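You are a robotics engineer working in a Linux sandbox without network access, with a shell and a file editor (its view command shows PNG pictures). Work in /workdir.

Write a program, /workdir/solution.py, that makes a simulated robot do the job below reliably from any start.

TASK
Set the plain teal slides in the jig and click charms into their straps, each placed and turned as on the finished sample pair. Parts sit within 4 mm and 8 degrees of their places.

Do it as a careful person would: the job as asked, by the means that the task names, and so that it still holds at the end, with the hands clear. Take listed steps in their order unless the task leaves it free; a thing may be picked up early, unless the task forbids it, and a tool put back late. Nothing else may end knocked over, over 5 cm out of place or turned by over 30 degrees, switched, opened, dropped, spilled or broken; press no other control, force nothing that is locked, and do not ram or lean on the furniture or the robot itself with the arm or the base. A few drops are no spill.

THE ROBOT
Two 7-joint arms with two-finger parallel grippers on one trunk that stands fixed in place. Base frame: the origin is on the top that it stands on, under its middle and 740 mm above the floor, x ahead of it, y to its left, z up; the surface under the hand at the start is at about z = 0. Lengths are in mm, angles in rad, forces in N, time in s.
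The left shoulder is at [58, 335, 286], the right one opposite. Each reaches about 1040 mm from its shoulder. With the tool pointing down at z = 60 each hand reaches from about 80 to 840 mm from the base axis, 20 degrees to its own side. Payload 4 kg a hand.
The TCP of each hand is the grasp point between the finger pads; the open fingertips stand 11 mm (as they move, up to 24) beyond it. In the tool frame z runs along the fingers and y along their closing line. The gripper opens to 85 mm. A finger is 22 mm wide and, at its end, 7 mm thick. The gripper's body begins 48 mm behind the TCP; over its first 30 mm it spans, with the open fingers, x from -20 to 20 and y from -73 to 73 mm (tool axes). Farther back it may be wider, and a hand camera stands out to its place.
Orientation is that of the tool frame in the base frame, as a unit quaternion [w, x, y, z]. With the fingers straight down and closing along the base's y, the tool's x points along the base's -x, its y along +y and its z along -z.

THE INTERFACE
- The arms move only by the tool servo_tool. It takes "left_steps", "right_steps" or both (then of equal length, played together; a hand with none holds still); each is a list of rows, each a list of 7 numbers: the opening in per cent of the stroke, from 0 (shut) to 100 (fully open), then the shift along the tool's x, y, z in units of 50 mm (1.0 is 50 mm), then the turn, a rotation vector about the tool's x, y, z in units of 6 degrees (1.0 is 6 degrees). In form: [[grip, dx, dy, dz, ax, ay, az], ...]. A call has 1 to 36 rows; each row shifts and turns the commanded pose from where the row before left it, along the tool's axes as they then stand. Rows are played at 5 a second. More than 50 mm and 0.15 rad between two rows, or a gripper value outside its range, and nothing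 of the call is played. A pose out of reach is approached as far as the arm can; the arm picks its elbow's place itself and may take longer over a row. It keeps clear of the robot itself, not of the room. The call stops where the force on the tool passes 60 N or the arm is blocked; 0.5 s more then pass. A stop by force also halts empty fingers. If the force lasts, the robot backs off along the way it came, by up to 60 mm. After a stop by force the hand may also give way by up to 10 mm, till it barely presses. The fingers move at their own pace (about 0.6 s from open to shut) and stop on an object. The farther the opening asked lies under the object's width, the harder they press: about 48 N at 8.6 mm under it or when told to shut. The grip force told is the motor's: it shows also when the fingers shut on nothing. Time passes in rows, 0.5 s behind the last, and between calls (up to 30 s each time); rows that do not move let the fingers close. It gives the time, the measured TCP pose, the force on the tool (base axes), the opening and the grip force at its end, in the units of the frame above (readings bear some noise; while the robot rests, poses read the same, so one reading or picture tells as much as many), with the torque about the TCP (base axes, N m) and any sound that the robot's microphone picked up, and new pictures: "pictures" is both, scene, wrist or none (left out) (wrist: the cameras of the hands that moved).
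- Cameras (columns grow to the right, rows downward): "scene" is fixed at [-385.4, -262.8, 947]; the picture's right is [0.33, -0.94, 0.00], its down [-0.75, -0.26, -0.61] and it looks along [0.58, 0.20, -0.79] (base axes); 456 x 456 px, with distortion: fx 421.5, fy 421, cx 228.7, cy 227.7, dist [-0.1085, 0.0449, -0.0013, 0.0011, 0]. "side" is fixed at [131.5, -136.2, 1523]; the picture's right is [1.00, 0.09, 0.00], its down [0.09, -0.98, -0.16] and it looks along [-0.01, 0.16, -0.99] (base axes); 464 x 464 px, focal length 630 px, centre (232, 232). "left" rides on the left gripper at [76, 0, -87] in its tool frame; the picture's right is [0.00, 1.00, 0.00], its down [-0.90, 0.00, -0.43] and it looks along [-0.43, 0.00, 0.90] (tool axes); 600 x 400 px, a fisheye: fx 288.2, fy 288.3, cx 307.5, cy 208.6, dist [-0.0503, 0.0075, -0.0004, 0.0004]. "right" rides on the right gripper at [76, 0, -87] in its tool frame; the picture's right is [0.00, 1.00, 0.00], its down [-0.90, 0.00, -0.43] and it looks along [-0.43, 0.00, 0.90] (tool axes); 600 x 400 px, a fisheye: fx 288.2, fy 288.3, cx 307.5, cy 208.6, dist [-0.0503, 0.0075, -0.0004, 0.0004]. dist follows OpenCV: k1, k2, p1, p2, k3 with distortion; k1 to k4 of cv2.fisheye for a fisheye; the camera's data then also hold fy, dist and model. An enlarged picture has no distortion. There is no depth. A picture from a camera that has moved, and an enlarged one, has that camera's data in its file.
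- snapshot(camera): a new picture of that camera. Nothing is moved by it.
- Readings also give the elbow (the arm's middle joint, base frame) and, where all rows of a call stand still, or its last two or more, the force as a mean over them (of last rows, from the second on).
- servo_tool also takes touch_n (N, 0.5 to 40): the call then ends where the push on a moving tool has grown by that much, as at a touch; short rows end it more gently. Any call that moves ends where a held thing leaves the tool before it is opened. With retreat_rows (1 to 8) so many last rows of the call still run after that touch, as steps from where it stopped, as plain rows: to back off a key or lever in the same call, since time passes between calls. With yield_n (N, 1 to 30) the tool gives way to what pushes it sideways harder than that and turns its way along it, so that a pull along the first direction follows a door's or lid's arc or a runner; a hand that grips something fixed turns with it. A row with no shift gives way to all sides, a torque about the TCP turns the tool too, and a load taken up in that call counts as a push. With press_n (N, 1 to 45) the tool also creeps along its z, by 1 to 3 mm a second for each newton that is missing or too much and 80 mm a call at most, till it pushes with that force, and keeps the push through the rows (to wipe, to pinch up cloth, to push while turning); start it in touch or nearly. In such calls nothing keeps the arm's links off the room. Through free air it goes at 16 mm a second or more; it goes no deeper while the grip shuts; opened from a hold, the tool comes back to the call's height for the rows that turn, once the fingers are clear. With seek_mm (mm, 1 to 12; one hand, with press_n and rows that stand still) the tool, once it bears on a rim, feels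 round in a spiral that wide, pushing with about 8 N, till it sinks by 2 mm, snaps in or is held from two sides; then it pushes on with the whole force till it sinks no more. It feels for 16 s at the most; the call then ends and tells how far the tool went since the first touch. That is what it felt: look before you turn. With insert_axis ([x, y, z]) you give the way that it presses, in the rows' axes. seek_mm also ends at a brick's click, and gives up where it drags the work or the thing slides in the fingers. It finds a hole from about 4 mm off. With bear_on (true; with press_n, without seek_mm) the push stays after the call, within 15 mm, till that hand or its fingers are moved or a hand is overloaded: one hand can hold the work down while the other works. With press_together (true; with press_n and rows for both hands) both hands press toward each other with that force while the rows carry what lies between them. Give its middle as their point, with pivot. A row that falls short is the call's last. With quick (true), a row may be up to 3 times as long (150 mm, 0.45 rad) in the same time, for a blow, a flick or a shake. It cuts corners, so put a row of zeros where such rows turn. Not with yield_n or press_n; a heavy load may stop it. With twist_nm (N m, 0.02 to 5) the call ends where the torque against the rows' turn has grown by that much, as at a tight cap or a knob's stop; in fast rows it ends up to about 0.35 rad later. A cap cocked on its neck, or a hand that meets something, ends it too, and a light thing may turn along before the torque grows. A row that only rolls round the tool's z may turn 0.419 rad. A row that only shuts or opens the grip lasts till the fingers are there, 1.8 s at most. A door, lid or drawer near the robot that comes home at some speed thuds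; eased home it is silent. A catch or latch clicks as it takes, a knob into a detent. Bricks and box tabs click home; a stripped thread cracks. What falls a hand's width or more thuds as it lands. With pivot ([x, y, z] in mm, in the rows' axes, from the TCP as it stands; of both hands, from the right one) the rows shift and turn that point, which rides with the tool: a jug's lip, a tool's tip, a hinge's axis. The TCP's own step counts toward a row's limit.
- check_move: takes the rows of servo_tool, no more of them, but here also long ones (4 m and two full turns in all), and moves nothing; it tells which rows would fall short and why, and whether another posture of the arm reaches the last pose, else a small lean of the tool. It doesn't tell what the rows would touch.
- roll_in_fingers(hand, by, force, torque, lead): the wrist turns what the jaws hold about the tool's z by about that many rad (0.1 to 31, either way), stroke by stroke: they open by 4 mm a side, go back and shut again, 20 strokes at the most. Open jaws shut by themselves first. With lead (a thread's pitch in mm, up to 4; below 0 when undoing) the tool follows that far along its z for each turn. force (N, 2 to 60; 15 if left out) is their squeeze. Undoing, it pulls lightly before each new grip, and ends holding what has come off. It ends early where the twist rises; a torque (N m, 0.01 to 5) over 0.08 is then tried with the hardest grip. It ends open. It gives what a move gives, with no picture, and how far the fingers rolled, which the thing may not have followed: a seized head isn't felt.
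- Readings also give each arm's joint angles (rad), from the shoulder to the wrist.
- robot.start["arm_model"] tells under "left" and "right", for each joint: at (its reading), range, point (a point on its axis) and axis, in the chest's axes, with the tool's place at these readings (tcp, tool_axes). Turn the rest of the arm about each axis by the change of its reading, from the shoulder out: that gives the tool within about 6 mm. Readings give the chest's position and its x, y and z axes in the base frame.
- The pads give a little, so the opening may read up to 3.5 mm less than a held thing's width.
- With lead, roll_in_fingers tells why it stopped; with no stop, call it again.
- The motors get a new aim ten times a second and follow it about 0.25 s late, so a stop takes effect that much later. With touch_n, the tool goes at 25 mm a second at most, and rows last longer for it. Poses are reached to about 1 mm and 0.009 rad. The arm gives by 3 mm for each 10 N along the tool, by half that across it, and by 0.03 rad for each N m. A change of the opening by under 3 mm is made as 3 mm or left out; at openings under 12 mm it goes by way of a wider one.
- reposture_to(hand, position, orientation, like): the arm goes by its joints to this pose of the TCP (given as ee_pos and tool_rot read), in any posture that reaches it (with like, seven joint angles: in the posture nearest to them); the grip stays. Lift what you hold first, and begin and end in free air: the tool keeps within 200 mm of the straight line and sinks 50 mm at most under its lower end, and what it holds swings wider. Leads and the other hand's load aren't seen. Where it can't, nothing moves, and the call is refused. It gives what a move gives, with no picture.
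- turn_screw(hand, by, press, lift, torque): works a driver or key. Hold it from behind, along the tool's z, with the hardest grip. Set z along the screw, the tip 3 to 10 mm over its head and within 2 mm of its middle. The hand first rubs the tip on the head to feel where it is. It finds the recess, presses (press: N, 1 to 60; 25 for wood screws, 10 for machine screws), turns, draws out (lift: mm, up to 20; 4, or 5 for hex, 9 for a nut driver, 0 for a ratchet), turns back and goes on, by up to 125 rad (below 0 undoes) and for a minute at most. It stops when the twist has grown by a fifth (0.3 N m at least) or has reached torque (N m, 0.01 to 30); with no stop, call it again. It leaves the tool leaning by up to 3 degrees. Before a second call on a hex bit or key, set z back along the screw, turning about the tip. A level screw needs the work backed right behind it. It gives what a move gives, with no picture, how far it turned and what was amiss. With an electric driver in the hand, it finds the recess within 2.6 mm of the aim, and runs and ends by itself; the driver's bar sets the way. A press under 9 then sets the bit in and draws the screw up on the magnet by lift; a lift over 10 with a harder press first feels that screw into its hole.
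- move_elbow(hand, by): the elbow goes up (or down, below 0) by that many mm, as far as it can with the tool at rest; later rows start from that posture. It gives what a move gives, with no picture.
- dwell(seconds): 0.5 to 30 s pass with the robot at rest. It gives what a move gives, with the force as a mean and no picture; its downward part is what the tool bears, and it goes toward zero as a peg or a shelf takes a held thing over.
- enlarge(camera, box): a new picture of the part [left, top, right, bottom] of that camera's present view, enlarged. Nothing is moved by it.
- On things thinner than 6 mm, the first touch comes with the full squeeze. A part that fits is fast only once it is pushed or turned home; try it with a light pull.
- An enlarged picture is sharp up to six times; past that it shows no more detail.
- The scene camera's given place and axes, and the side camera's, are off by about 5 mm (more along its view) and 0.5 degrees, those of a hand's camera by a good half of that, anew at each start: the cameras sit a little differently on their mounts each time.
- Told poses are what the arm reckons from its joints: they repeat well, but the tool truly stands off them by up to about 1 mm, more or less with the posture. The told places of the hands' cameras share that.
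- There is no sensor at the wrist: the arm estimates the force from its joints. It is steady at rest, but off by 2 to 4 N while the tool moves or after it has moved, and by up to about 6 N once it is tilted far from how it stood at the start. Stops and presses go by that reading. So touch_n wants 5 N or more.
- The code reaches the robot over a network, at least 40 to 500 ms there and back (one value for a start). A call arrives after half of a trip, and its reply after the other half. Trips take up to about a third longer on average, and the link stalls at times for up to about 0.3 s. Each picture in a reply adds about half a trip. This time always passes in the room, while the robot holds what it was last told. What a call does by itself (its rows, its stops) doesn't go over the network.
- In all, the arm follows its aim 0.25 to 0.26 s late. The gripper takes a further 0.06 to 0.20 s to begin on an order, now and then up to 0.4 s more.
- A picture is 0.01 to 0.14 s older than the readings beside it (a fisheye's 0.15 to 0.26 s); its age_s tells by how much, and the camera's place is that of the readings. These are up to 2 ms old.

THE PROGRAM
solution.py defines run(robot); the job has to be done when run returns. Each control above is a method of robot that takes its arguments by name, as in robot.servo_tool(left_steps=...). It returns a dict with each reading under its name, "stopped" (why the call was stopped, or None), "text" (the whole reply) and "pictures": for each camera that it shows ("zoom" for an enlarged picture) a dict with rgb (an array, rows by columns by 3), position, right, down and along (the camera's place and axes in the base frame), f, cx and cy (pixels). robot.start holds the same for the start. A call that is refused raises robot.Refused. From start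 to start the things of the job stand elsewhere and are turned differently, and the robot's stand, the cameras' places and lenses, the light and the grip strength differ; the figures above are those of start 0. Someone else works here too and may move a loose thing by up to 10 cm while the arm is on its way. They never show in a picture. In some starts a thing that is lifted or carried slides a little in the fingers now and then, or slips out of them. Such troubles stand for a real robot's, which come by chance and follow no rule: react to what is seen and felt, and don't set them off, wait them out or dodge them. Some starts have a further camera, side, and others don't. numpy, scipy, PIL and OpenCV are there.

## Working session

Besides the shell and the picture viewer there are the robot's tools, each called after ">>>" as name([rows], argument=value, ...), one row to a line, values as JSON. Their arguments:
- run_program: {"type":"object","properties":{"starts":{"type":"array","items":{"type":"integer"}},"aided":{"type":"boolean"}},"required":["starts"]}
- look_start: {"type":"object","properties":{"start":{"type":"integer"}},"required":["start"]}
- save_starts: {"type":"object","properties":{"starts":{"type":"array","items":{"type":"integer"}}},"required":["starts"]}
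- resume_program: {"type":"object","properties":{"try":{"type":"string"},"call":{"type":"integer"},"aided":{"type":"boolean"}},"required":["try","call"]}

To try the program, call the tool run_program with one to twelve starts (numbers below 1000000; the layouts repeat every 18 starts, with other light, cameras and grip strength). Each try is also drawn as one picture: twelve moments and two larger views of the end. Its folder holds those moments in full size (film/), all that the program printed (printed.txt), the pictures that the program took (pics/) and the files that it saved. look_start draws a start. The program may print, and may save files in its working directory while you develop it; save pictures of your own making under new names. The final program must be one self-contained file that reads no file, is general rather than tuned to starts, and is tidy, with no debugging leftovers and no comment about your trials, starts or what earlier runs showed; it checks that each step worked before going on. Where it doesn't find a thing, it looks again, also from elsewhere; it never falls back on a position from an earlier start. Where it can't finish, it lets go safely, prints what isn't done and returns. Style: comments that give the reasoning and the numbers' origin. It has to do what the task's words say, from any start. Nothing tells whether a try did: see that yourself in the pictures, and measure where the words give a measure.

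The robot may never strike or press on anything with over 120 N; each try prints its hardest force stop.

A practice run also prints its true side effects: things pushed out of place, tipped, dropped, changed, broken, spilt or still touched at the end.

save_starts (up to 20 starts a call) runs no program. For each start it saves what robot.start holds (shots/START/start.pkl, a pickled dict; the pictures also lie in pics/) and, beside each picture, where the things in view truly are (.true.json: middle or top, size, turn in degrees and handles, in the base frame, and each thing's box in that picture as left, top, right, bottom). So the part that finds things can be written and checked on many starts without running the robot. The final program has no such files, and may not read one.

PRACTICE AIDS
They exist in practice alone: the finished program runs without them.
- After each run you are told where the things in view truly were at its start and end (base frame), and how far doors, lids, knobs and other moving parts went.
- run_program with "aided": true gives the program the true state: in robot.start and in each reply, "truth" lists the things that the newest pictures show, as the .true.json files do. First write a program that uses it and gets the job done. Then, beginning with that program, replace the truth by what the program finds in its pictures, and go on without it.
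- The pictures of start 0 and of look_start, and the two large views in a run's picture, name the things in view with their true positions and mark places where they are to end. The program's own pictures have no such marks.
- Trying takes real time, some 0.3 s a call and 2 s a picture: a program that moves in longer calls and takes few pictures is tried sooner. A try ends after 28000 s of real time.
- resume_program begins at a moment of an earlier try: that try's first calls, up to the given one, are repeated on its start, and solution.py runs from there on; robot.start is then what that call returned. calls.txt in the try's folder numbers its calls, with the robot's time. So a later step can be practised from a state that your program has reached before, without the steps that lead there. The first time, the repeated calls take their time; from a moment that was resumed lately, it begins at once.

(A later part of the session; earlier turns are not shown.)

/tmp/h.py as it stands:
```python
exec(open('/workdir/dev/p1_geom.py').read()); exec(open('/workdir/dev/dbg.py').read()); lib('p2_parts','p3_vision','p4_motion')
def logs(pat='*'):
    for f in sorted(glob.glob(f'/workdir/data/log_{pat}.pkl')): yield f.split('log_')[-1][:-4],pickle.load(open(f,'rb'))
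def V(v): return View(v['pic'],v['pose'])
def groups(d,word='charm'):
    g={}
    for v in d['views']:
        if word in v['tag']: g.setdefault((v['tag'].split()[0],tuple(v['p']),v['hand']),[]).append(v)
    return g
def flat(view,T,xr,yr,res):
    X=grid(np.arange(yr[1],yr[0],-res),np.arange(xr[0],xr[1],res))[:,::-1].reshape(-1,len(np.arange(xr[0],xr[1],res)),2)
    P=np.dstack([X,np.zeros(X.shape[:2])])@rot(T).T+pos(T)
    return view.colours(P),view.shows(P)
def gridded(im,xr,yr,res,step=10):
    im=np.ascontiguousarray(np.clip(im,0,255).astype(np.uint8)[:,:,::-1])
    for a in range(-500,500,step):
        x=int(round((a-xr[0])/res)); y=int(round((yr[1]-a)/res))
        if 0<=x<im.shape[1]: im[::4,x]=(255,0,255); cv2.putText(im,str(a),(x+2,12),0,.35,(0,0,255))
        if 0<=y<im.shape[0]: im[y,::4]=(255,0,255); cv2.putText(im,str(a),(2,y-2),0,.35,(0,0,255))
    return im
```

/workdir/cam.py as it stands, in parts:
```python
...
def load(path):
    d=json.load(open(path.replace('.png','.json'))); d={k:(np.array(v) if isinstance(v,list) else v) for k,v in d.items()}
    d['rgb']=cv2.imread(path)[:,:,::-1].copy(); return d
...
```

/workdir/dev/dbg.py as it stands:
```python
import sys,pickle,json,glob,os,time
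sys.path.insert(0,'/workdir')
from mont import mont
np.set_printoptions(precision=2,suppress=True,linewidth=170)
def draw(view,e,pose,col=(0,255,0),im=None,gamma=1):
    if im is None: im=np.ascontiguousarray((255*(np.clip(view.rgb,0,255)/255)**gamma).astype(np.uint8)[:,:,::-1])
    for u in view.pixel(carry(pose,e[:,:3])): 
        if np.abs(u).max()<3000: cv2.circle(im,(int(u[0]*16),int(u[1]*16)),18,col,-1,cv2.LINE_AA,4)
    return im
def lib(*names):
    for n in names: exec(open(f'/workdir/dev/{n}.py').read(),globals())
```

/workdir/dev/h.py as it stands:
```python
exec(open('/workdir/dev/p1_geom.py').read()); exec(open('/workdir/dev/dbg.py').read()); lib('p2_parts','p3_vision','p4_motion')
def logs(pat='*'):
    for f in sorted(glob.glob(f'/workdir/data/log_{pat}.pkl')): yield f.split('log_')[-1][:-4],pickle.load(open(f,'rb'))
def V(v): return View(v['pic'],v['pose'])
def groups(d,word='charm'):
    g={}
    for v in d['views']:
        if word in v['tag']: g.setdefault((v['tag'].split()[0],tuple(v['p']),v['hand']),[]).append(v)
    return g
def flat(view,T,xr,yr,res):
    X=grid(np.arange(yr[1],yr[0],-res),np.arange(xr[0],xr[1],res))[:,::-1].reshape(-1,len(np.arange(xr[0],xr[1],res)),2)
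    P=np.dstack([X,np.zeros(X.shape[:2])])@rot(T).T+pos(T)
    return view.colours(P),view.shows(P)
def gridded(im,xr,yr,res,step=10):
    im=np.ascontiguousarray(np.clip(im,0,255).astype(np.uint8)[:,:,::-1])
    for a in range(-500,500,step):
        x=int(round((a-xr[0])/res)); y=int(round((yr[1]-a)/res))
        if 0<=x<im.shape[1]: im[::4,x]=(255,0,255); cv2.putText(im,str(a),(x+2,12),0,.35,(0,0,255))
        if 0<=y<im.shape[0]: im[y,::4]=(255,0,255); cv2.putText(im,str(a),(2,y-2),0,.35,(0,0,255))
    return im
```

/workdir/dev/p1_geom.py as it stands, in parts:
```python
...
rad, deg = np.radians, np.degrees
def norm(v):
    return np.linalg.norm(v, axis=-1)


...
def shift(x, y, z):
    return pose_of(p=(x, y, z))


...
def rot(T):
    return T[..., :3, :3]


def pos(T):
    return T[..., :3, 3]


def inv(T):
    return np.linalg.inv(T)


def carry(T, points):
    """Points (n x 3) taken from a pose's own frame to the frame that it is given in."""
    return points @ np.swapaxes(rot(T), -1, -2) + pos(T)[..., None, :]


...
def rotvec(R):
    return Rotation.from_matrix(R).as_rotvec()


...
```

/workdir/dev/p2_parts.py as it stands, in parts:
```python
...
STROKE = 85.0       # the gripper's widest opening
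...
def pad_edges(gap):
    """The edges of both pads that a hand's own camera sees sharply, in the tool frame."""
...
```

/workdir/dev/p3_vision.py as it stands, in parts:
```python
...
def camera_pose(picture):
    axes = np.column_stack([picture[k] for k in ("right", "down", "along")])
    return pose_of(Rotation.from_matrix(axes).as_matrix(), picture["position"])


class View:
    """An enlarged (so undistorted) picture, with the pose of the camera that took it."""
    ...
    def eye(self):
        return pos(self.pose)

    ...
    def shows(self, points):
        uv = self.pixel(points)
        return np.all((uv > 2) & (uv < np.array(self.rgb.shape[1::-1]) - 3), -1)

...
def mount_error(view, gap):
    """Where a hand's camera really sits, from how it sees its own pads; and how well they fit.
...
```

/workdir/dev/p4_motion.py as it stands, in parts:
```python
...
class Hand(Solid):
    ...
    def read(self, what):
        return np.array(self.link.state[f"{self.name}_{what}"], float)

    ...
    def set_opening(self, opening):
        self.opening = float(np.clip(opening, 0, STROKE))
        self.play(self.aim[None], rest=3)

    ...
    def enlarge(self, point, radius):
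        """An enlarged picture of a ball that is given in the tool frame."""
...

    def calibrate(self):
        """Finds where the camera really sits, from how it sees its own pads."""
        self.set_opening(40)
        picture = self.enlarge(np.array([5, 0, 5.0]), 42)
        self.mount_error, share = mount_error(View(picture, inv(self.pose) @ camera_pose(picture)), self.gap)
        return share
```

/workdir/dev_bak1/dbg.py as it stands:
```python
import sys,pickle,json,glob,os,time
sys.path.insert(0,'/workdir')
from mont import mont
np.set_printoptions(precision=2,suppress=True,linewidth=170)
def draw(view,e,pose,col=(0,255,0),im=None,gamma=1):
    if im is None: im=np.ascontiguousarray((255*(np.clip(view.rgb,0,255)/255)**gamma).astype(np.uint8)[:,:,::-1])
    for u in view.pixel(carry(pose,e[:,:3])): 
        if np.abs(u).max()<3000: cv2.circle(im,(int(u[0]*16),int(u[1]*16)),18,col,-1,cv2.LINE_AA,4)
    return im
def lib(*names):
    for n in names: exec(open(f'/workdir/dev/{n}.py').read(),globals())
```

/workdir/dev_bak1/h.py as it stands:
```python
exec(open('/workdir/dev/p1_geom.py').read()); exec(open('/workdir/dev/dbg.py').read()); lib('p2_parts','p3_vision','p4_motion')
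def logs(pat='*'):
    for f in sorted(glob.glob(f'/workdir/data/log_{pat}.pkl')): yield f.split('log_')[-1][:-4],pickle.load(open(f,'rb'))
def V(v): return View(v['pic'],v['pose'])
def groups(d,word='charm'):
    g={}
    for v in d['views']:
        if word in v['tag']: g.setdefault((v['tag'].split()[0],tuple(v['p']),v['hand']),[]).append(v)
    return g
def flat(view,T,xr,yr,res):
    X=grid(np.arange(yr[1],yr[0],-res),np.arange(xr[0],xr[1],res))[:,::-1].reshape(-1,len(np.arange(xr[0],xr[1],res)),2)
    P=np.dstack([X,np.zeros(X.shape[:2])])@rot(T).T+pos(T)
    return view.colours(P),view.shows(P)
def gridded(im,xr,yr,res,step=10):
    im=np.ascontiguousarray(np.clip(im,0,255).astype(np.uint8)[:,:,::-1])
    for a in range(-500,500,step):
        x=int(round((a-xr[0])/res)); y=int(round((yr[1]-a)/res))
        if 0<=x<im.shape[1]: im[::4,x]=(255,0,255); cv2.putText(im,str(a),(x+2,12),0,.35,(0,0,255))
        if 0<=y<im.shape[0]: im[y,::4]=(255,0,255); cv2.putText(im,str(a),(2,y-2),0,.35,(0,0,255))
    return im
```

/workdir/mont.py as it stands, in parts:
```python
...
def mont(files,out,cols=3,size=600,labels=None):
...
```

```bash
cd /workdir; cat > /tmp/t.py <<'E'
exec(open('/workdir/dev/h.py').read())
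ims=[]
for s in (0,3,7,11):
    out=pickle.load(open(f'runs/016_start{s}/log.pkl','rb'))
    for name,g,gap,pic,T in out:
        v=View(pic,T); E,sh=mount_error(v,g if g!=40 else gap); cam=T@E
        p=np.array([0,0,22.]); l=carry(inv(cam),p[None])[0]   # where the grasp point is in the true camera
        print(s,name,g,gap,'cam',pos(cam),'point in cam',l,'dist',norm(l).round(2),deg(rotvec(rot(E))),round(sh,2))
        if s==0 and name=='right' and len(ims)<3: v.pose=cam; ims.append(draw(v,pad_edges(g if g!=40 else gap)[::3],np.eye(4),gamma=.6))
mont(ims,'/tmp/a.png',3,600)
E
python /tmp/t.py
```

```text
0 left 85 85.0 cam [ 73.55  -1.85 -81.86] point in cam [  1.82  21.66 125.41] dist 127.28 [-0.07  0.1   0.14] 0.99
0 left 40 40.2 cam [ 74.47  -1.88 -82.57] point in cam [  1.83  21.79 126.51] dist 128.39 [-0.26  0.1   0.13] 1.0
0 left 0 0.0 cam [ 83.97  -2.99 -98.49] point in cam [  1.98  24.05 144.9 ] dist 146.89 [-0.03  0.37 -0.55] 0.6
0 left 40 40.2 cam [ 74.24  -1.88 -82.42] point in cam [  1.83  21.77 126.26] dist 128.13 [-0.21  0.1   0.13] 1.0
0 left 85 85.0 cam [ 73.79  -1.87 -82.17] point in cam [  1.84  21.71 125.8 ] dist 127.67 [-0.1   0.1   0.14] 1.0
0 right 85 85.0 cam [ 76.2   -2.46 -88.88] point in cam [  2.46  21.21 132.86] dist 134.56 [ 0.02  0.05 -0.  ] 1.0
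0 right 40 40.6 cam [ 76.34  -2.52 -88.97] point in cam [  2.44  21.2  133.01] dist 134.71 [-0.03  0.08 -0.02] 1.0
0 right 0 0.0 cam [ 81.24  -0.7  -97.23] point in cam [  2.4   22.13 142.55] dist 144.28 [ 0.01 -0.52  0.69] 0.64
0 right 40 40.2 cam [ 76.88  -2.55 -89.33] point in cam [  2.45  21.25 133.62] dist 135.32 [-0.14  0.09 -0.02] 1.0
0 right 85 85.0 cam [ 76.31  -2.45 -88.98] point in cam [  2.47  21.2  133.  ] dist 134.7 [-0.01  0.05 -0.01] 1.0
3 left 85 85.1 cam [ 73.71  -1.16 -84.38] point in cam [  0.92  21.13 127.68] dist 129.42 [ 0.19  0.09 -0.11] 0.99
3 left 40 40.3 cam [ 73.34  -1.13 -84.21] point in cam [  0.91  21.11 127.33] dist 129.07 [ 0.3   0.1  -0.08] 0.99
3 left 0 0.0 cam [ 78.62  -0.54 -91.51] point in cam [  0.48  22.02 136.31] dist 138.08 [-0.02  0.04  0.02] 0.64
3 left 40 40.0 cam [ 73.98  -1.19 -84.69] point in cam [  0.91  21.2  128.09] dist 129.83 [ 0.17  0.12 -0.1 ] 0.99
3 left 85 85.1 cam [ 73.79  -1.2  -84.48] point in cam [  0.93  21.13 127.81] dist 129.55 [ 0.18  0.11 -0.12] 0.99
3 right 85 85.1 cam [ 72.14   1.31 -83.77] point in cam [ -0.92  19.59 126.53] dist 128.04 [-0.01 -0.25 -0.08] 1.0
3 right 40 40.0 cam [ 72.41   1.29 -84.04] point in cam [ -0.93  19.62 126.9 ] dist 128.41 [-0.06 -0.23 -0.09] 1.0
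3 right 0 0.0 cam [ 86.18  -1.48 -99.97] point in cam [ -2.18  25.41 147.15] dist 149.35 [ 0.03  1.07 -1.73] 0.61
3 right 40 40.0 cam [ 72.28   1.28 -83.94] point in cam [ -0.93  19.61 126.74] dist 128.26 [-0.04 -0.23 -0.09] 1.0
3 right 85 84.8 cam [ 72.42   1.31 -84.13] point in cam [ -0.92  19.61 126.98] dist 128.49 [-0.06 -0.25 -0.1 ] 1.0
7 left 85 85.3 cam [ 77.78  -2.32 -90.39] point in cam [  2.12  22.7  134.78] dist 136.7 [0.21 0.14 0.11] 0.99
7 left 40 39.4 cam [ 77.29  -2.32 -90.15] point in cam [  2.11  22.61 134.32] dist 136.23 [0.33 0.14 0.09] 1.0
7 left 0 0.0 cam [  89.13   -3.29 -102.95] point in cam [  2.42  27.22 151.06] dist 153.52 [ 0.04  0.28 -0.46] 0.52
7 left 40 40.1 cam [ 78.35  -2.39 -90.92] point in cam [  2.12  22.73 135.55] dist 137.46 [0.1  0.16 0.09] 1.0
7 left 85 85.3 cam [ 78.02  -2.34 -90.74] point in cam [  2.12  22.73 135.21] dist 137.13 [0.2  0.15 0.11] 1.0
7 right 85 85.3 cam [ 74.07  -0.91 -78.11] point in cam [  1.35  24.19 122.16] dist 124.54 [ 0.1  -0.08  0.28] 0.96
7 right 40 40.5 cam [ 74.06  -1.04 -78.02] point in cam [  1.39  24.16 122.08] dist 124.46 [ 0.06 -0.06  0.2 ] 1.0
7 right 0 0.0 cam [ 80.8   -1.4  -93.71] point in cam [  1.11  23.52 139.16] dist 141.13 [ 0.05  0.13 -0.28] 0.65
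7 right 40 40.1 cam [ 74.46  -1.05 -78.39] point in cam [  1.39  24.26 122.61] dist 124.99 [ 0.02 -0.05  0.21] 0.98
7 right 85 85.3 cam [ 73.96  -1.03 -78.01] point in cam [  1.37  24.17 122.01] dist 124.39 [ 0.11 -0.1   0.33] 0.96
11 left 85 85.1 cam [ 77.83  -1.23 -90.47] point in cam [  1.49  22.11 134.98] dist 136.78 [ 0.07 -0.09 -0.36] 1.0
11 left 40 39.6 cam [ 77.57  -1.26 -90.35] point in cam [  1.48  22.08 134.73] dist 136.53 [ 0.13 -0.07 -0.34] 1.0
11 left 0 0.0 cam [ 82.52  -0.5  -97.66] point in cam [  1.05  22.98 143.52] dist 145.36 [-0.04 -0.16 -0.14] 0.62
11 left 40 40.0 cam [ 78.16  -1.28 -90.75] point in cam [  1.49  22.14 135.39] dist 137.19 [ 0.01 -0.07 -0.35] 1.0
11 left 85 85.1 cam [ 77.93  -1.24 -90.56] point in cam [  1.5   22.11 135.11] dist 136.91 [ 0.05 -0.08 -0.35] 1.0
11 right 85 85.1 cam [ 74.54  -2.38 -82.95] point in cam [  2.41  23.15 126.63] dist 128.75 [ 0.5   0.09 -0.07] 1.0
11 right 40 39.6 cam [ 74.44  -2.48 -82.87] point in cam [  2.38  23.16 126.5 ] dist 128.63 [ 0.53  0.15 -0.07] 1.0
11 right 0 0.0 cam [ 85.71  -2.98 -98.42] point in cam [  2.81  25.41 145.61] dist 147.84 [-0.04  0.11 -0.43] 0.61
11 right 40 40.0 cam [ 74.7   -2.51 -83.07] point in cam [  2.39  23.22 126.81] dist 128.94 [ 0.48  0.16 -0.08] 1.0
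11 right 85 85.1 cam [ 74.59  -2.38 -83.01] point in cam [  2.4   23.17 126.7 ] dist 128.83 [ 0.5   0.1  -0.06] 1.0
```

View /tmp/a.png

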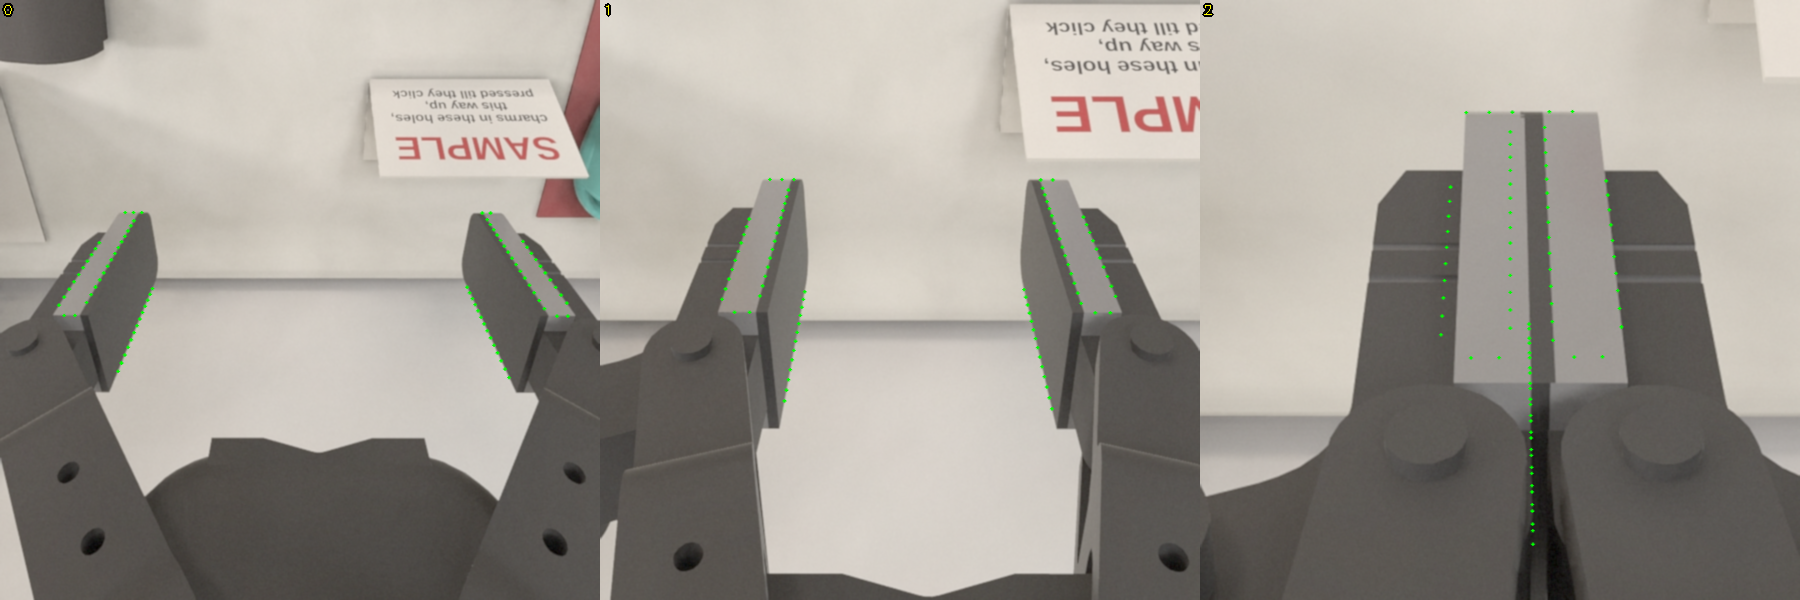

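```bash
cd /workdir; python - <<'E'
p='dev/p4_motion.py'; s=open(p).read()
old=s[s.index('    def calibrate(self):'):]
new='''    def calibrate(self):
        """Finds where the camera really sits; at their stop the pads' distance is known best."""
        if self.gap < STROKE - 1:
            self.set_opening(STROKE)
        picture = self.enlarge(np.array([5, 0, -6.0]), 56)
        error, share = mount_error(View(picture, inv(self.pose) @ camera_pose(picture)), STROKE)
        if share > 0.85:
            self.mount_error = error
        return share > 0.85
'''
s=s.replace(old,new); open(p,'w').write(s)
E
cat > /tmp/t.py <<'E'
exec(open('/workdir/dev/h.py').read())
ims=[];lab=[]
for n,d in logs():
    for t in d['truth']:
        if t['name'].startswith('flower') and (t['tilt']>10 or n.endswith('t7') or n.endswith('t2')):
            c=np.array(t['centre'])
            for v in d['views']:
                if v['tag'] in('tile',) and V(v).shows(c):
                    im,_=flat(V(v),shift(*c),(-45,45),(-45,45),.5); ims.append(np.clip(im,0,255).astype(np.uint8)[:,:,::-1].copy()); lab.append(f"{n[4:]} {t['tilt']}")
mont(ims[:24],'/tmp/a.png',8,200,lab)
E
python /tmp/t.py
```

```text
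(no output)
```

View /tmp/a.png

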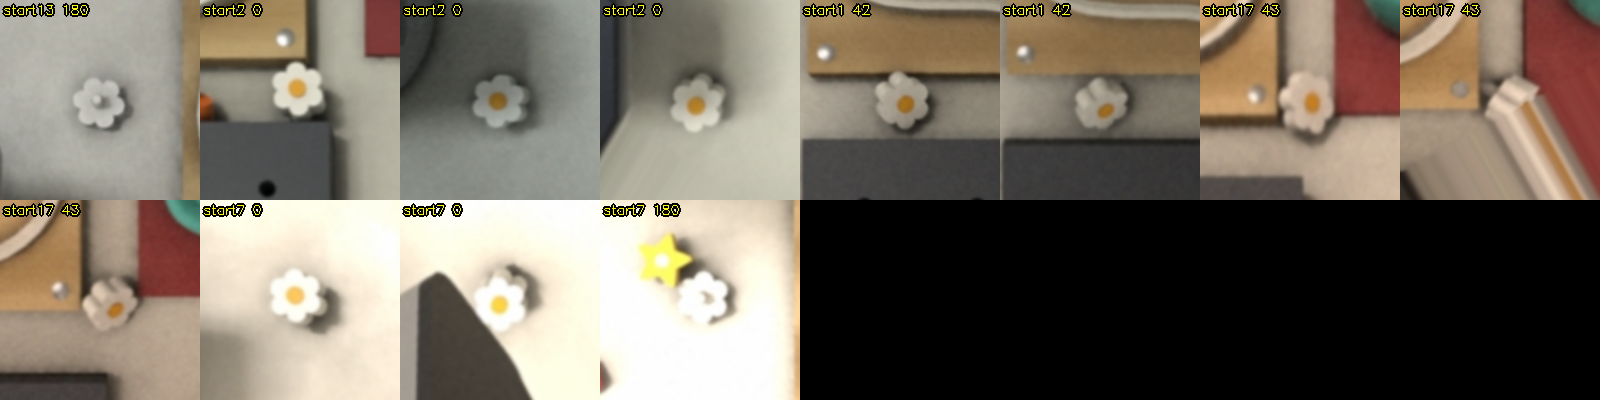

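```bash
cd /workdir && ls dev data runs && wc -l dev/*.py
```

```text
data:
closeups.pkl
log_006_start13.pkl
log_006_start2.pkl
log_007_start1.pkl
log_007_start10.pkl
log_007_start12.pkl
log_007_start14.pkl
log_007_start15.pkl
log_007_start17.pkl
log_007_start7.pkl
log_007_start9.pkl
poses.pkl

dev:
calls.py
d_log.py
d_truth.py
dbg.py
fake.py
h.py
he_left.pkl
he_right.pkl
mk.sh
p1_geom.py
p2_parts.py
p3_vision.py
p4_motion.py
p5_things.py
p7_plan.py
tab.py
v.py
x1.py
x2.py
x3.py
x4.py
x5.py
x6.py
x7.py
x8.py
x_base.py
x_kin.py

runs:
002_start1
003_start0
004_start0
005_start0
006_start13
006_start2
007_start1
007_start10
007_start12
007_start14
007_start15
007_start17
007_start7
007_start9
008_start0
009_start0
010_start0
011_start0
012_start0
013_start0
014_start0
015_start0
016_start0
016_start11
016_start3
016_start7
    7 dev/calls.py
   15 dev/d_log.py
   80 dev/d_truth.py
   11 dev/dbg.py
   13 dev/fake.py
   20 dev/h.py
  126 dev/p1_geom.py
  194 dev/p2_parts.py
  168 dev/p3_vision.py
  482 dev/p4_motion.py
   55 dev/p5_things.py
  175 dev/p7_plan.py
   15 dev/tab.py
    6 dev/v.py
   22 dev/x1.py
   33 dev/x2.py
   15 dev/x3.py
   43 dev/x4.py
   16 dev/x5.py
   62 dev/x6.py
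   19 dev/x7.py
    8 dev/x8.py
   54 dev/x_base.py
   60 dev/x_kin.py
 1699 total
```

```bash
cd /workdir && cat dev/p1_geom.py dev/p2_parts.py
```

```text
import re
from collections import namedtuple
from contextlib import suppress
from functools import cached_property, lru_cache, reduce
from itertools import islice, product

import cv2
import numpy as np
from numpy.lib.stride_tricks import sliding_window_view
from scipy.ndimage import gaussian_filter1d, maximum_filter1d
from scipy.spatial.transform import Rotation, Slerp

# ---------------------------------------------------------------------------------------------
# Geometry.  Lengths are in mm.  A pose is a 4 x 4 matrix; most helpers also take stacks of them.
# ---------------------------------------------------------------------------------------------

EX, EY, EZ = np.eye(3)
rad, deg = np.radians, np.degrees


def norm(v):
    return np.linalg.norm(v, axis=-1)


def unit(v):
    return v / np.maximum(norm(v), 1e-9)[..., None]


def turn(axis, angle):
    """Rotation matrices about one axis."""
    K = np.cross(np.eye(3), unit(np.asarray(axis, float)))
    a = np.asarray(angle, float)[..., None, None]
    return np.eye(3) + np.sin(a) * K + (1 - np.cos(a)) * (K @ K)


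def pose_of(R=np.eye(3), p=(0, 0, 0)):
    p = np.asarray(p, float)
    T = np.zeros(np.broadcast_shapes(R.shape[:-2], p.shape[:-1]) + (4, 4))
    T[..., :3, :3], T[..., :3, 3], T[..., 3, 3] = R, p, 1
    return T


def shift(x, y, z):
    return pose_of(p=(x, y, z))


def flat_pose(x, y, z, yaw):
    return pose_of(turn(EZ, yaw), (x, y, z))


def rot(T):
    return T[..., :3, :3]


def pos(T):
    return T[..., :3, 3]


def inv(T):
    return np.linalg.inv(T)


def carry(T, points):
    """Points (n x 3) taken from a pose's own frame to the frame that it is given in."""
    return points @ np.swapaxes(rot(T), -1, -2) + pos(T)[..., None, :]


def moved(T, by):
    return pose_of(rot(T), pos(T) + by)


def rotvec(R):
    return Rotation.from_matrix(R).as_rotvec()


def from_rotvec(v):
    return Rotation.from_rotvec(v).as_matrix()


def yaw_of(T):
    return np.arctan2(T[..., 1, 0], T[..., 0, 0])


def wrap(angle, period=2 * np.pi):
    return (angle + period / 2) % period - period / 2


def grid(*axes):
    return np.stack(np.meshgrid(*axes, indexing="ij"), -1).reshape(-1, len(axes))


def at_height(xy, z):
    return np.column_stack([xy, np.broadcast_to(z, len(xy))])


def circle(radius, centre=(0, 0), n=48):
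    a = np.arange(n) * 2 * np.pi / n
    return np.column_stack([np.cos(a), np.sin(a)]) * radius + centre


def along(line, step, closed=True):
    """Evenly spaced points on a polyline, and its direction at each."""
    line = np.asarray(line, float)
    if closed:
        line = np.vstack([line, line[:1]])
    run = np.r_[0, np.cumsum(norm(np.diff(line, axis=0)))]
    n = max(1, round(run[-1] / step))
    s = (np.arange(n) + 0.5) * run[-1] / n

    def point(at):
        return np.column_stack([np.interp(at, run, c) for c in line.T])

    return point(s), unit(point(s + step / 4) - point(s - step / 4))


def edges_of(lines, step, closed=True):
    """Several polylines as one array of rows [x, y, z, direction]."""
    return np.vstack([np.hstack(along(line, step, closed)) for line in lines])


def box_distance(points, low, high):
    """Signed distance of points from an axis-parallel box."""
    d = np.maximum(np.asarray(low) - points, points - np.asarray(high))
    return norm(np.maximum(d, 0)) + np.minimum(d.max(-1), 0)


# ---------------------------------------------------------------------------------------------
# The gripper and the parts.  Sizes are from the robot's description, or were measured on
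# enlarged pictures from the hand cameras.
# ---------------------------------------------------------------------------------------------

STROKE = 85.0       # the gripper's widest opening
PAD_HALF = 11.0     # half a finger's width
DOWN = np.diag([-1.0, 1.0, -1.0])   # fingers straight down, closing along the base's y


def fingertip(gap):
    """How far the tips stand beyond the TCP: they swing on 57.5 mm links, from 11 to 24.5 mm."""
    return np.sqrt(57.5 ** 2 - (gap / 2 - 5.5) ** 2) - 33


def gripper_boxes(gap):
    """The hand as boxes (low corner, high corner) in the tool frame; the first four are thin."""
    h, tip = gap / 2, fingertip(gap)
    finger = [((-PAD_HALF, h, tip - 37.5), (PAD_HALF, h + 7.5, tip)),     # pad
              ((-7.5, h + 6, tip - 40), (7.5, h + 13.5, tip - 6)),        # its backing
              ((-15, h + 1, tip - 60), (15, h + 33, tip - 39)),           # knuckle
              ((-20, min(h, 10), -92), (20, max(66, h + 33), -55))]       # links
    both = [box for (a, b) in finger
            for box in ((a, b), ((a[0], -b[1], a[2]), (b[0], -a[1], b[2])))]
    return np.array(both + [((-20, -42, -102), (20, 42, -48)),            # palm
                            ((-56, -17, -123), (-30, 17, -84)),           # connector
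                            ((35, -15, -125), (98, 15, -83)),             # camera
                            ((30, -45, -170), (76, 45, -134))])           # wrist module


def box_skin(low, high, step):
    axes = [np.linspace(a, b, int(np.ceil((b - a) / step)) + 1) for a, b in zip(low, high)]
    points = grid(*axes)
    return points[box_distance(points, low, high) > -1e-6]


@lru_cache(maxsize=None)
def gripper_skin(gap):
    """Rows [x, y, z, margin] on the hand: the fingers need little room, the rest gets more."""
    boxes = gripper_boxes(gap)
    fingers = np.vstack([box_skin(*box, 5.5) for box in boxes[:4]])
    body = np.vstack([box_skin(*box, 17) for box in boxes[4:]]
                     + [at_height(circle(38, n=14), z) for z in range(-102, -230, -25)])
    return np.vstack([at_height(fingers, 0), at_height(body, 4)])


def pad_edges(gap):
    """The edges of both pads that a hand's own camera sees sharply, in the tool frame."""
    h, tip, x = gap / 2, fingertip(gap), PAD_HALF
    lines = np.array([[(x, h + 1.54, tip - 36), (x, h + 1.54, tip - 6)],      # light strip, inside
                      [(x, h + 6.57, tip - 36), (x, h + 6.57, tip - 14)],     # and outside
                      [(x, h + 2, tip - 37.5), (x, h + 6, tip - 37.5)],       # its rear end
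                      [(x - 1, h + 1, tip - 1.94), (x - 1, h + 6, tip - 1.94)],   # rounded tip
                      [(-x, h, tip - 34), (-x, h, tip - 6)]])                 # far edge
    return edges_of([*lines, *(lines * (1, -1, 1))], 0.7, closed=False)


def spikes(n, outer, inner):
    """A star's outline, with one point up."""
    return circle(1, n=2 * n)[:, ::-1] * np.tile([outer, inner], n)[:, None]


HEAD = 9.0          # thickness of a charm's head
PEG = 8.0           # length of the peg under it
PEG_RADIUS = 3.0    # it tapers to 1.8 mm over its last 2 mm
EMBLEM = 0.7        # the emblem stands this far out of the face
MIDDLE = EZ * HEAD / 2


def sphere(n):
    """Evenly spread directions."""
    z, angle = np.linspace(-1, 1, 2 * n + 1)[1::2], np.arange(n) * np.pi * (3 - 5 ** 0.5)
    return at_height(np.column_stack([np.cos(angle), np.sin(angle)]) * np.sqrt(1 - z * z)[:, None], z)


SIGHTS = sphere(200)


class Outline:
    """A flat figure made of polygons, with a table of the signed distance from its border."""

    def __init__(self, pieces, half, scale, rounding=0.0):
        self.half, self.scale = half, scale     # the table's reach in mm, and its cells per mm
        cells = np.zeros((2 * half * scale + 1,) * 2, np.uint8)
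        for piece in pieces:
            corners = np.round((np.array(piece) + half) * scale * 16).astype(np.int32)
            cv2.fillPoly(cells, [corners], 1, shift=4)
        if rounding:
            disc = cv2.getStructuringElement(cv2.MORPH_ELLIPSE, (2 * round(rounding * scale) + 1,) * 2)
            cells = cv2.morphologyEx(cells, cv2.MORPH_OPEN, disc)
        inside, outside = (cv2.distanceTransform(c, cv2.DIST_L2, 0) for c in (cells, 1 - cells))
        self.table = (outside - inside) / scale

    def border(self, level=0.0):
        """The line at that distance from the border, counter-clockwise."""
        inside = (self.table < level).astype(np.uint8)
        contour = cv2.findContours(inside, cv2.RETR_EXTERNAL, cv2.CHAIN_APPROX_NONE)[0][0]
        return gaussian_filter1d(contour[::-1, 0] / self.scale - self.half, 2, 0, mode="wrap")

    def distance(self, xy):
        near = np.clip(xy, -self.half, self.half)
        cell = np.round((near + self.half) * self.scale).astype(int)
        return self.table[cell[..., 1], cell[..., 0]] + norm(xy - near)


class Shape:
    """A kind of charm.  Its frame: origin where the peg meets the head, z out of the face."""

    def __init__(self, name, pieces, emblem, symmetry, grips, rounding=0.0):
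        self.name, self.symmetry, self.grips = name, symmetry, grips
        self.figure = Outline(pieces, 16, 20, rounding)
        self.outline = self.figure.border()
        self.rim, heading = along(self.outline, 0.2)
        heading = unit(np.roll(self.rim, -1, 0) - np.roll(self.rim, 1, 0))
        self.outward = heading[:, ::-1] * (1, -1)
        self.bend = np.arccos(np.clip(np.sum(np.roll(heading, 2, 0) * np.roll(heading, -2, 0), 1),
                                      -1, 1))
        self.corners = (self.bend > 0.9) & (self.bend == maximum_filter1d(self.bend, 9, mode="wrap"))
        self.emblem = np.array(emblem)
        self.fixed_edges = np.vstack([
            edges_of([at_height(self.outline, z) for z in (0, HEAD)], 1.0),
            edges_of([at_height(self.emblem, HEAD + EMBLEM), at_height(circle(1.8), -PEG),
                      at_height(circle(PEG_RADIUS), 0)], 1.0)])
        self.skin = np.vstack([at_height(self.rim[::8], z) for z in (0, HEAD / 2, HEAD)]
                              + [at_height(circle(r, n=8), z)
                                 for r, z in ((1.8, -PEG), (PEG_RADIUS, 2 - PEG), (PEG_RADIUS, -3))]
                              + [at_height(self.emblem[::4], HEAD + EMBLEM)])

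    def distance(self, points):
        """Signed distance (roughly) of points in the charm's frame from the charm."""
        xy, z = points[..., :2], points[..., 2]
        head = np.maximum(self.figure.distance(xy), np.abs(z - HEAD / 2) - HEAD / 2)
        radius = np.interp(z, (-PEG, 2 - PEG), (1.8, PEG_RADIUS))
        return np.minimum(head, np.maximum(norm(xy) - radius, np.abs(z + PEG / 2 - 1) - PEG / 2 - 1))

    def edges_from(self, eye):
        """Creases and outlines that can be seen from a point given in the charm's frame."""
        facing = np.sum(self.outward * (eye[:2] - self.rim), 1) > 0
        upright = self.corners | ((facing != np.roll(facing, 1)) & (self.bend < 0.9))
        upright &= ~np.roll(upright, 1) & ~np.roll(upright, 2)
        walls = [(*xy, z, 0, 0, 1) for xy in self.rim[upright] for z in np.arange(1, HEAD)]
        side = np.cross(unit(eye * (1, 1, 0) + 1e-6), EZ)
        peg = edges_of([[s * 1.8 - PEG * EZ, s * PEG_RADIUS + (2 - PEG) * EZ, s * PEG_RADIUS]
                        for s in (side, -side)], 1.0, closed=False)
        e = np.vstack([self.fixed_edges, peg, np.reshape(walls, (-1, 6))])
        sight = unit(eye - e[:, :3])
        steps = np.array([0.5, 1, 1.7, 2.5, 3.5, 5, 6.5, 8, 10, 12, 14, 17, 20])
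        clear = self.distance(e[:, None, :3] + sight[:, None] * steps[:, None]).min(1) > -0.17
        return e[clear & (norm(np.cross(sight, e[:, 3:])) > 0.3)]

    @cached_property
    def looks(self):
        """For each line of sight, 80 of the edges that it shows, about the head's middle."""
        seen = [self.edges_from(200 * sight) for sight in SIGHTS]
        picks = [e[np.linspace(0, len(e) - 1, 80).astype(int)] for e in seen]
        return np.array(picks) - np.r_[MIDDLE, 0, 0, 0]

    @cached_property
    def attitudes(self):
        """All ways in which it can be turned, 15 degrees apart."""
        leans = np.array([turn(np.cross(EZ, sight), np.arccos(sight[2])) for sight in SIGHTS])
        spins = np.linspace(0, 2 * np.pi / self.symmetry, -(-24 // self.symmetry), endpoint=False)
        return (leans[:, None] @ turn(EZ, spins)).reshape(-1, 3, 3)

    def edges(self, view, pose):
        return self.edges_from(carry(inv(pose), view.eye[None])[0])


# Last come the closing lines (degrees from the charm's x) on which flat pads hold a head
# squarely, each with half the distance between the points that a pad touches there.  Where that
# is 0 the head is held between two bulges, which is less sure.
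SHAPES = {shape.name: shape for shape in (
    Shape("heart", [circle(6.5, (5, 3.5)), circle(6.5, (-5, 3.5)),
                    [(0, -11.5), (10.6, 0.4), (0, 4), (-10.6, 0.4)]],
          spikes(4, 3.7, 1.35), 1, {0: 0, 41.7: 1, 90: 5, 138.3: 1}),
    Shape("flower", [circle(7.2)] + [circle(4.35, c) for c in circle(7.25, n=6)[:, ::-1]],
          circle(4.0), 6, {30 * k: 0 if k % 2 else 3.6 for k in range(6)}),
    Shape("star", [spikes(5, 14.15, 6.98)],
          circle(3.05), 5, {18 * k: 6.8 if k % 2 else 0 for k in range(10)}, rounding=1.2),
    Shape("fish", [circle(np.array([8.95, 7.1]), (2.5, 0)), [(-11.45, 6.35), (-11.45, -6.35), (-4, 0)]],
          circle(1.9, (5.95, 1.75)), 1, {0: 1, 90: 1}))}

# A slide's frame: origin under its middle, x towards the toes.  The outline is that of the rim
# round the jig's left pocket, as rows [x, outer side, inner side]; a sole is 8.7 mm smaller.
RIM = np.array([(-116.4, 1, -1), (-114.7, 16.5, -15.5), (-110, 26.2, -25.3), (-102.5, 33.2, -32.2),
                (-88, 39.2, -38.3), (-72, 41.4, -40.5), (-44, 41.4, -39.9), (-27, 43.7, -40.8),
                (0, 47.6, -45.3), (23, 50.2, -49.4), (50, 51.1, -51.2), (75, 47.7, -49.4),
                (90, 42, -44.6), (100, 35.2, -38.8), (110, 23.5, -27.8), (114, 14, -19), (116.2, 0, -4)])
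FOOT = Outline([np.vstack([RIM[:, :2], RIM[::-1, ::2]])], 125, 4)
SOLE = -8.7
STRAP_TOP = 60.0
STRAP_ENDS = (-2.3, 68.5)
HOLES = at_height(grid((15, 51), (-15, 15)), STRAP_TOP)
HOLE_RADIUS = 3.35
```

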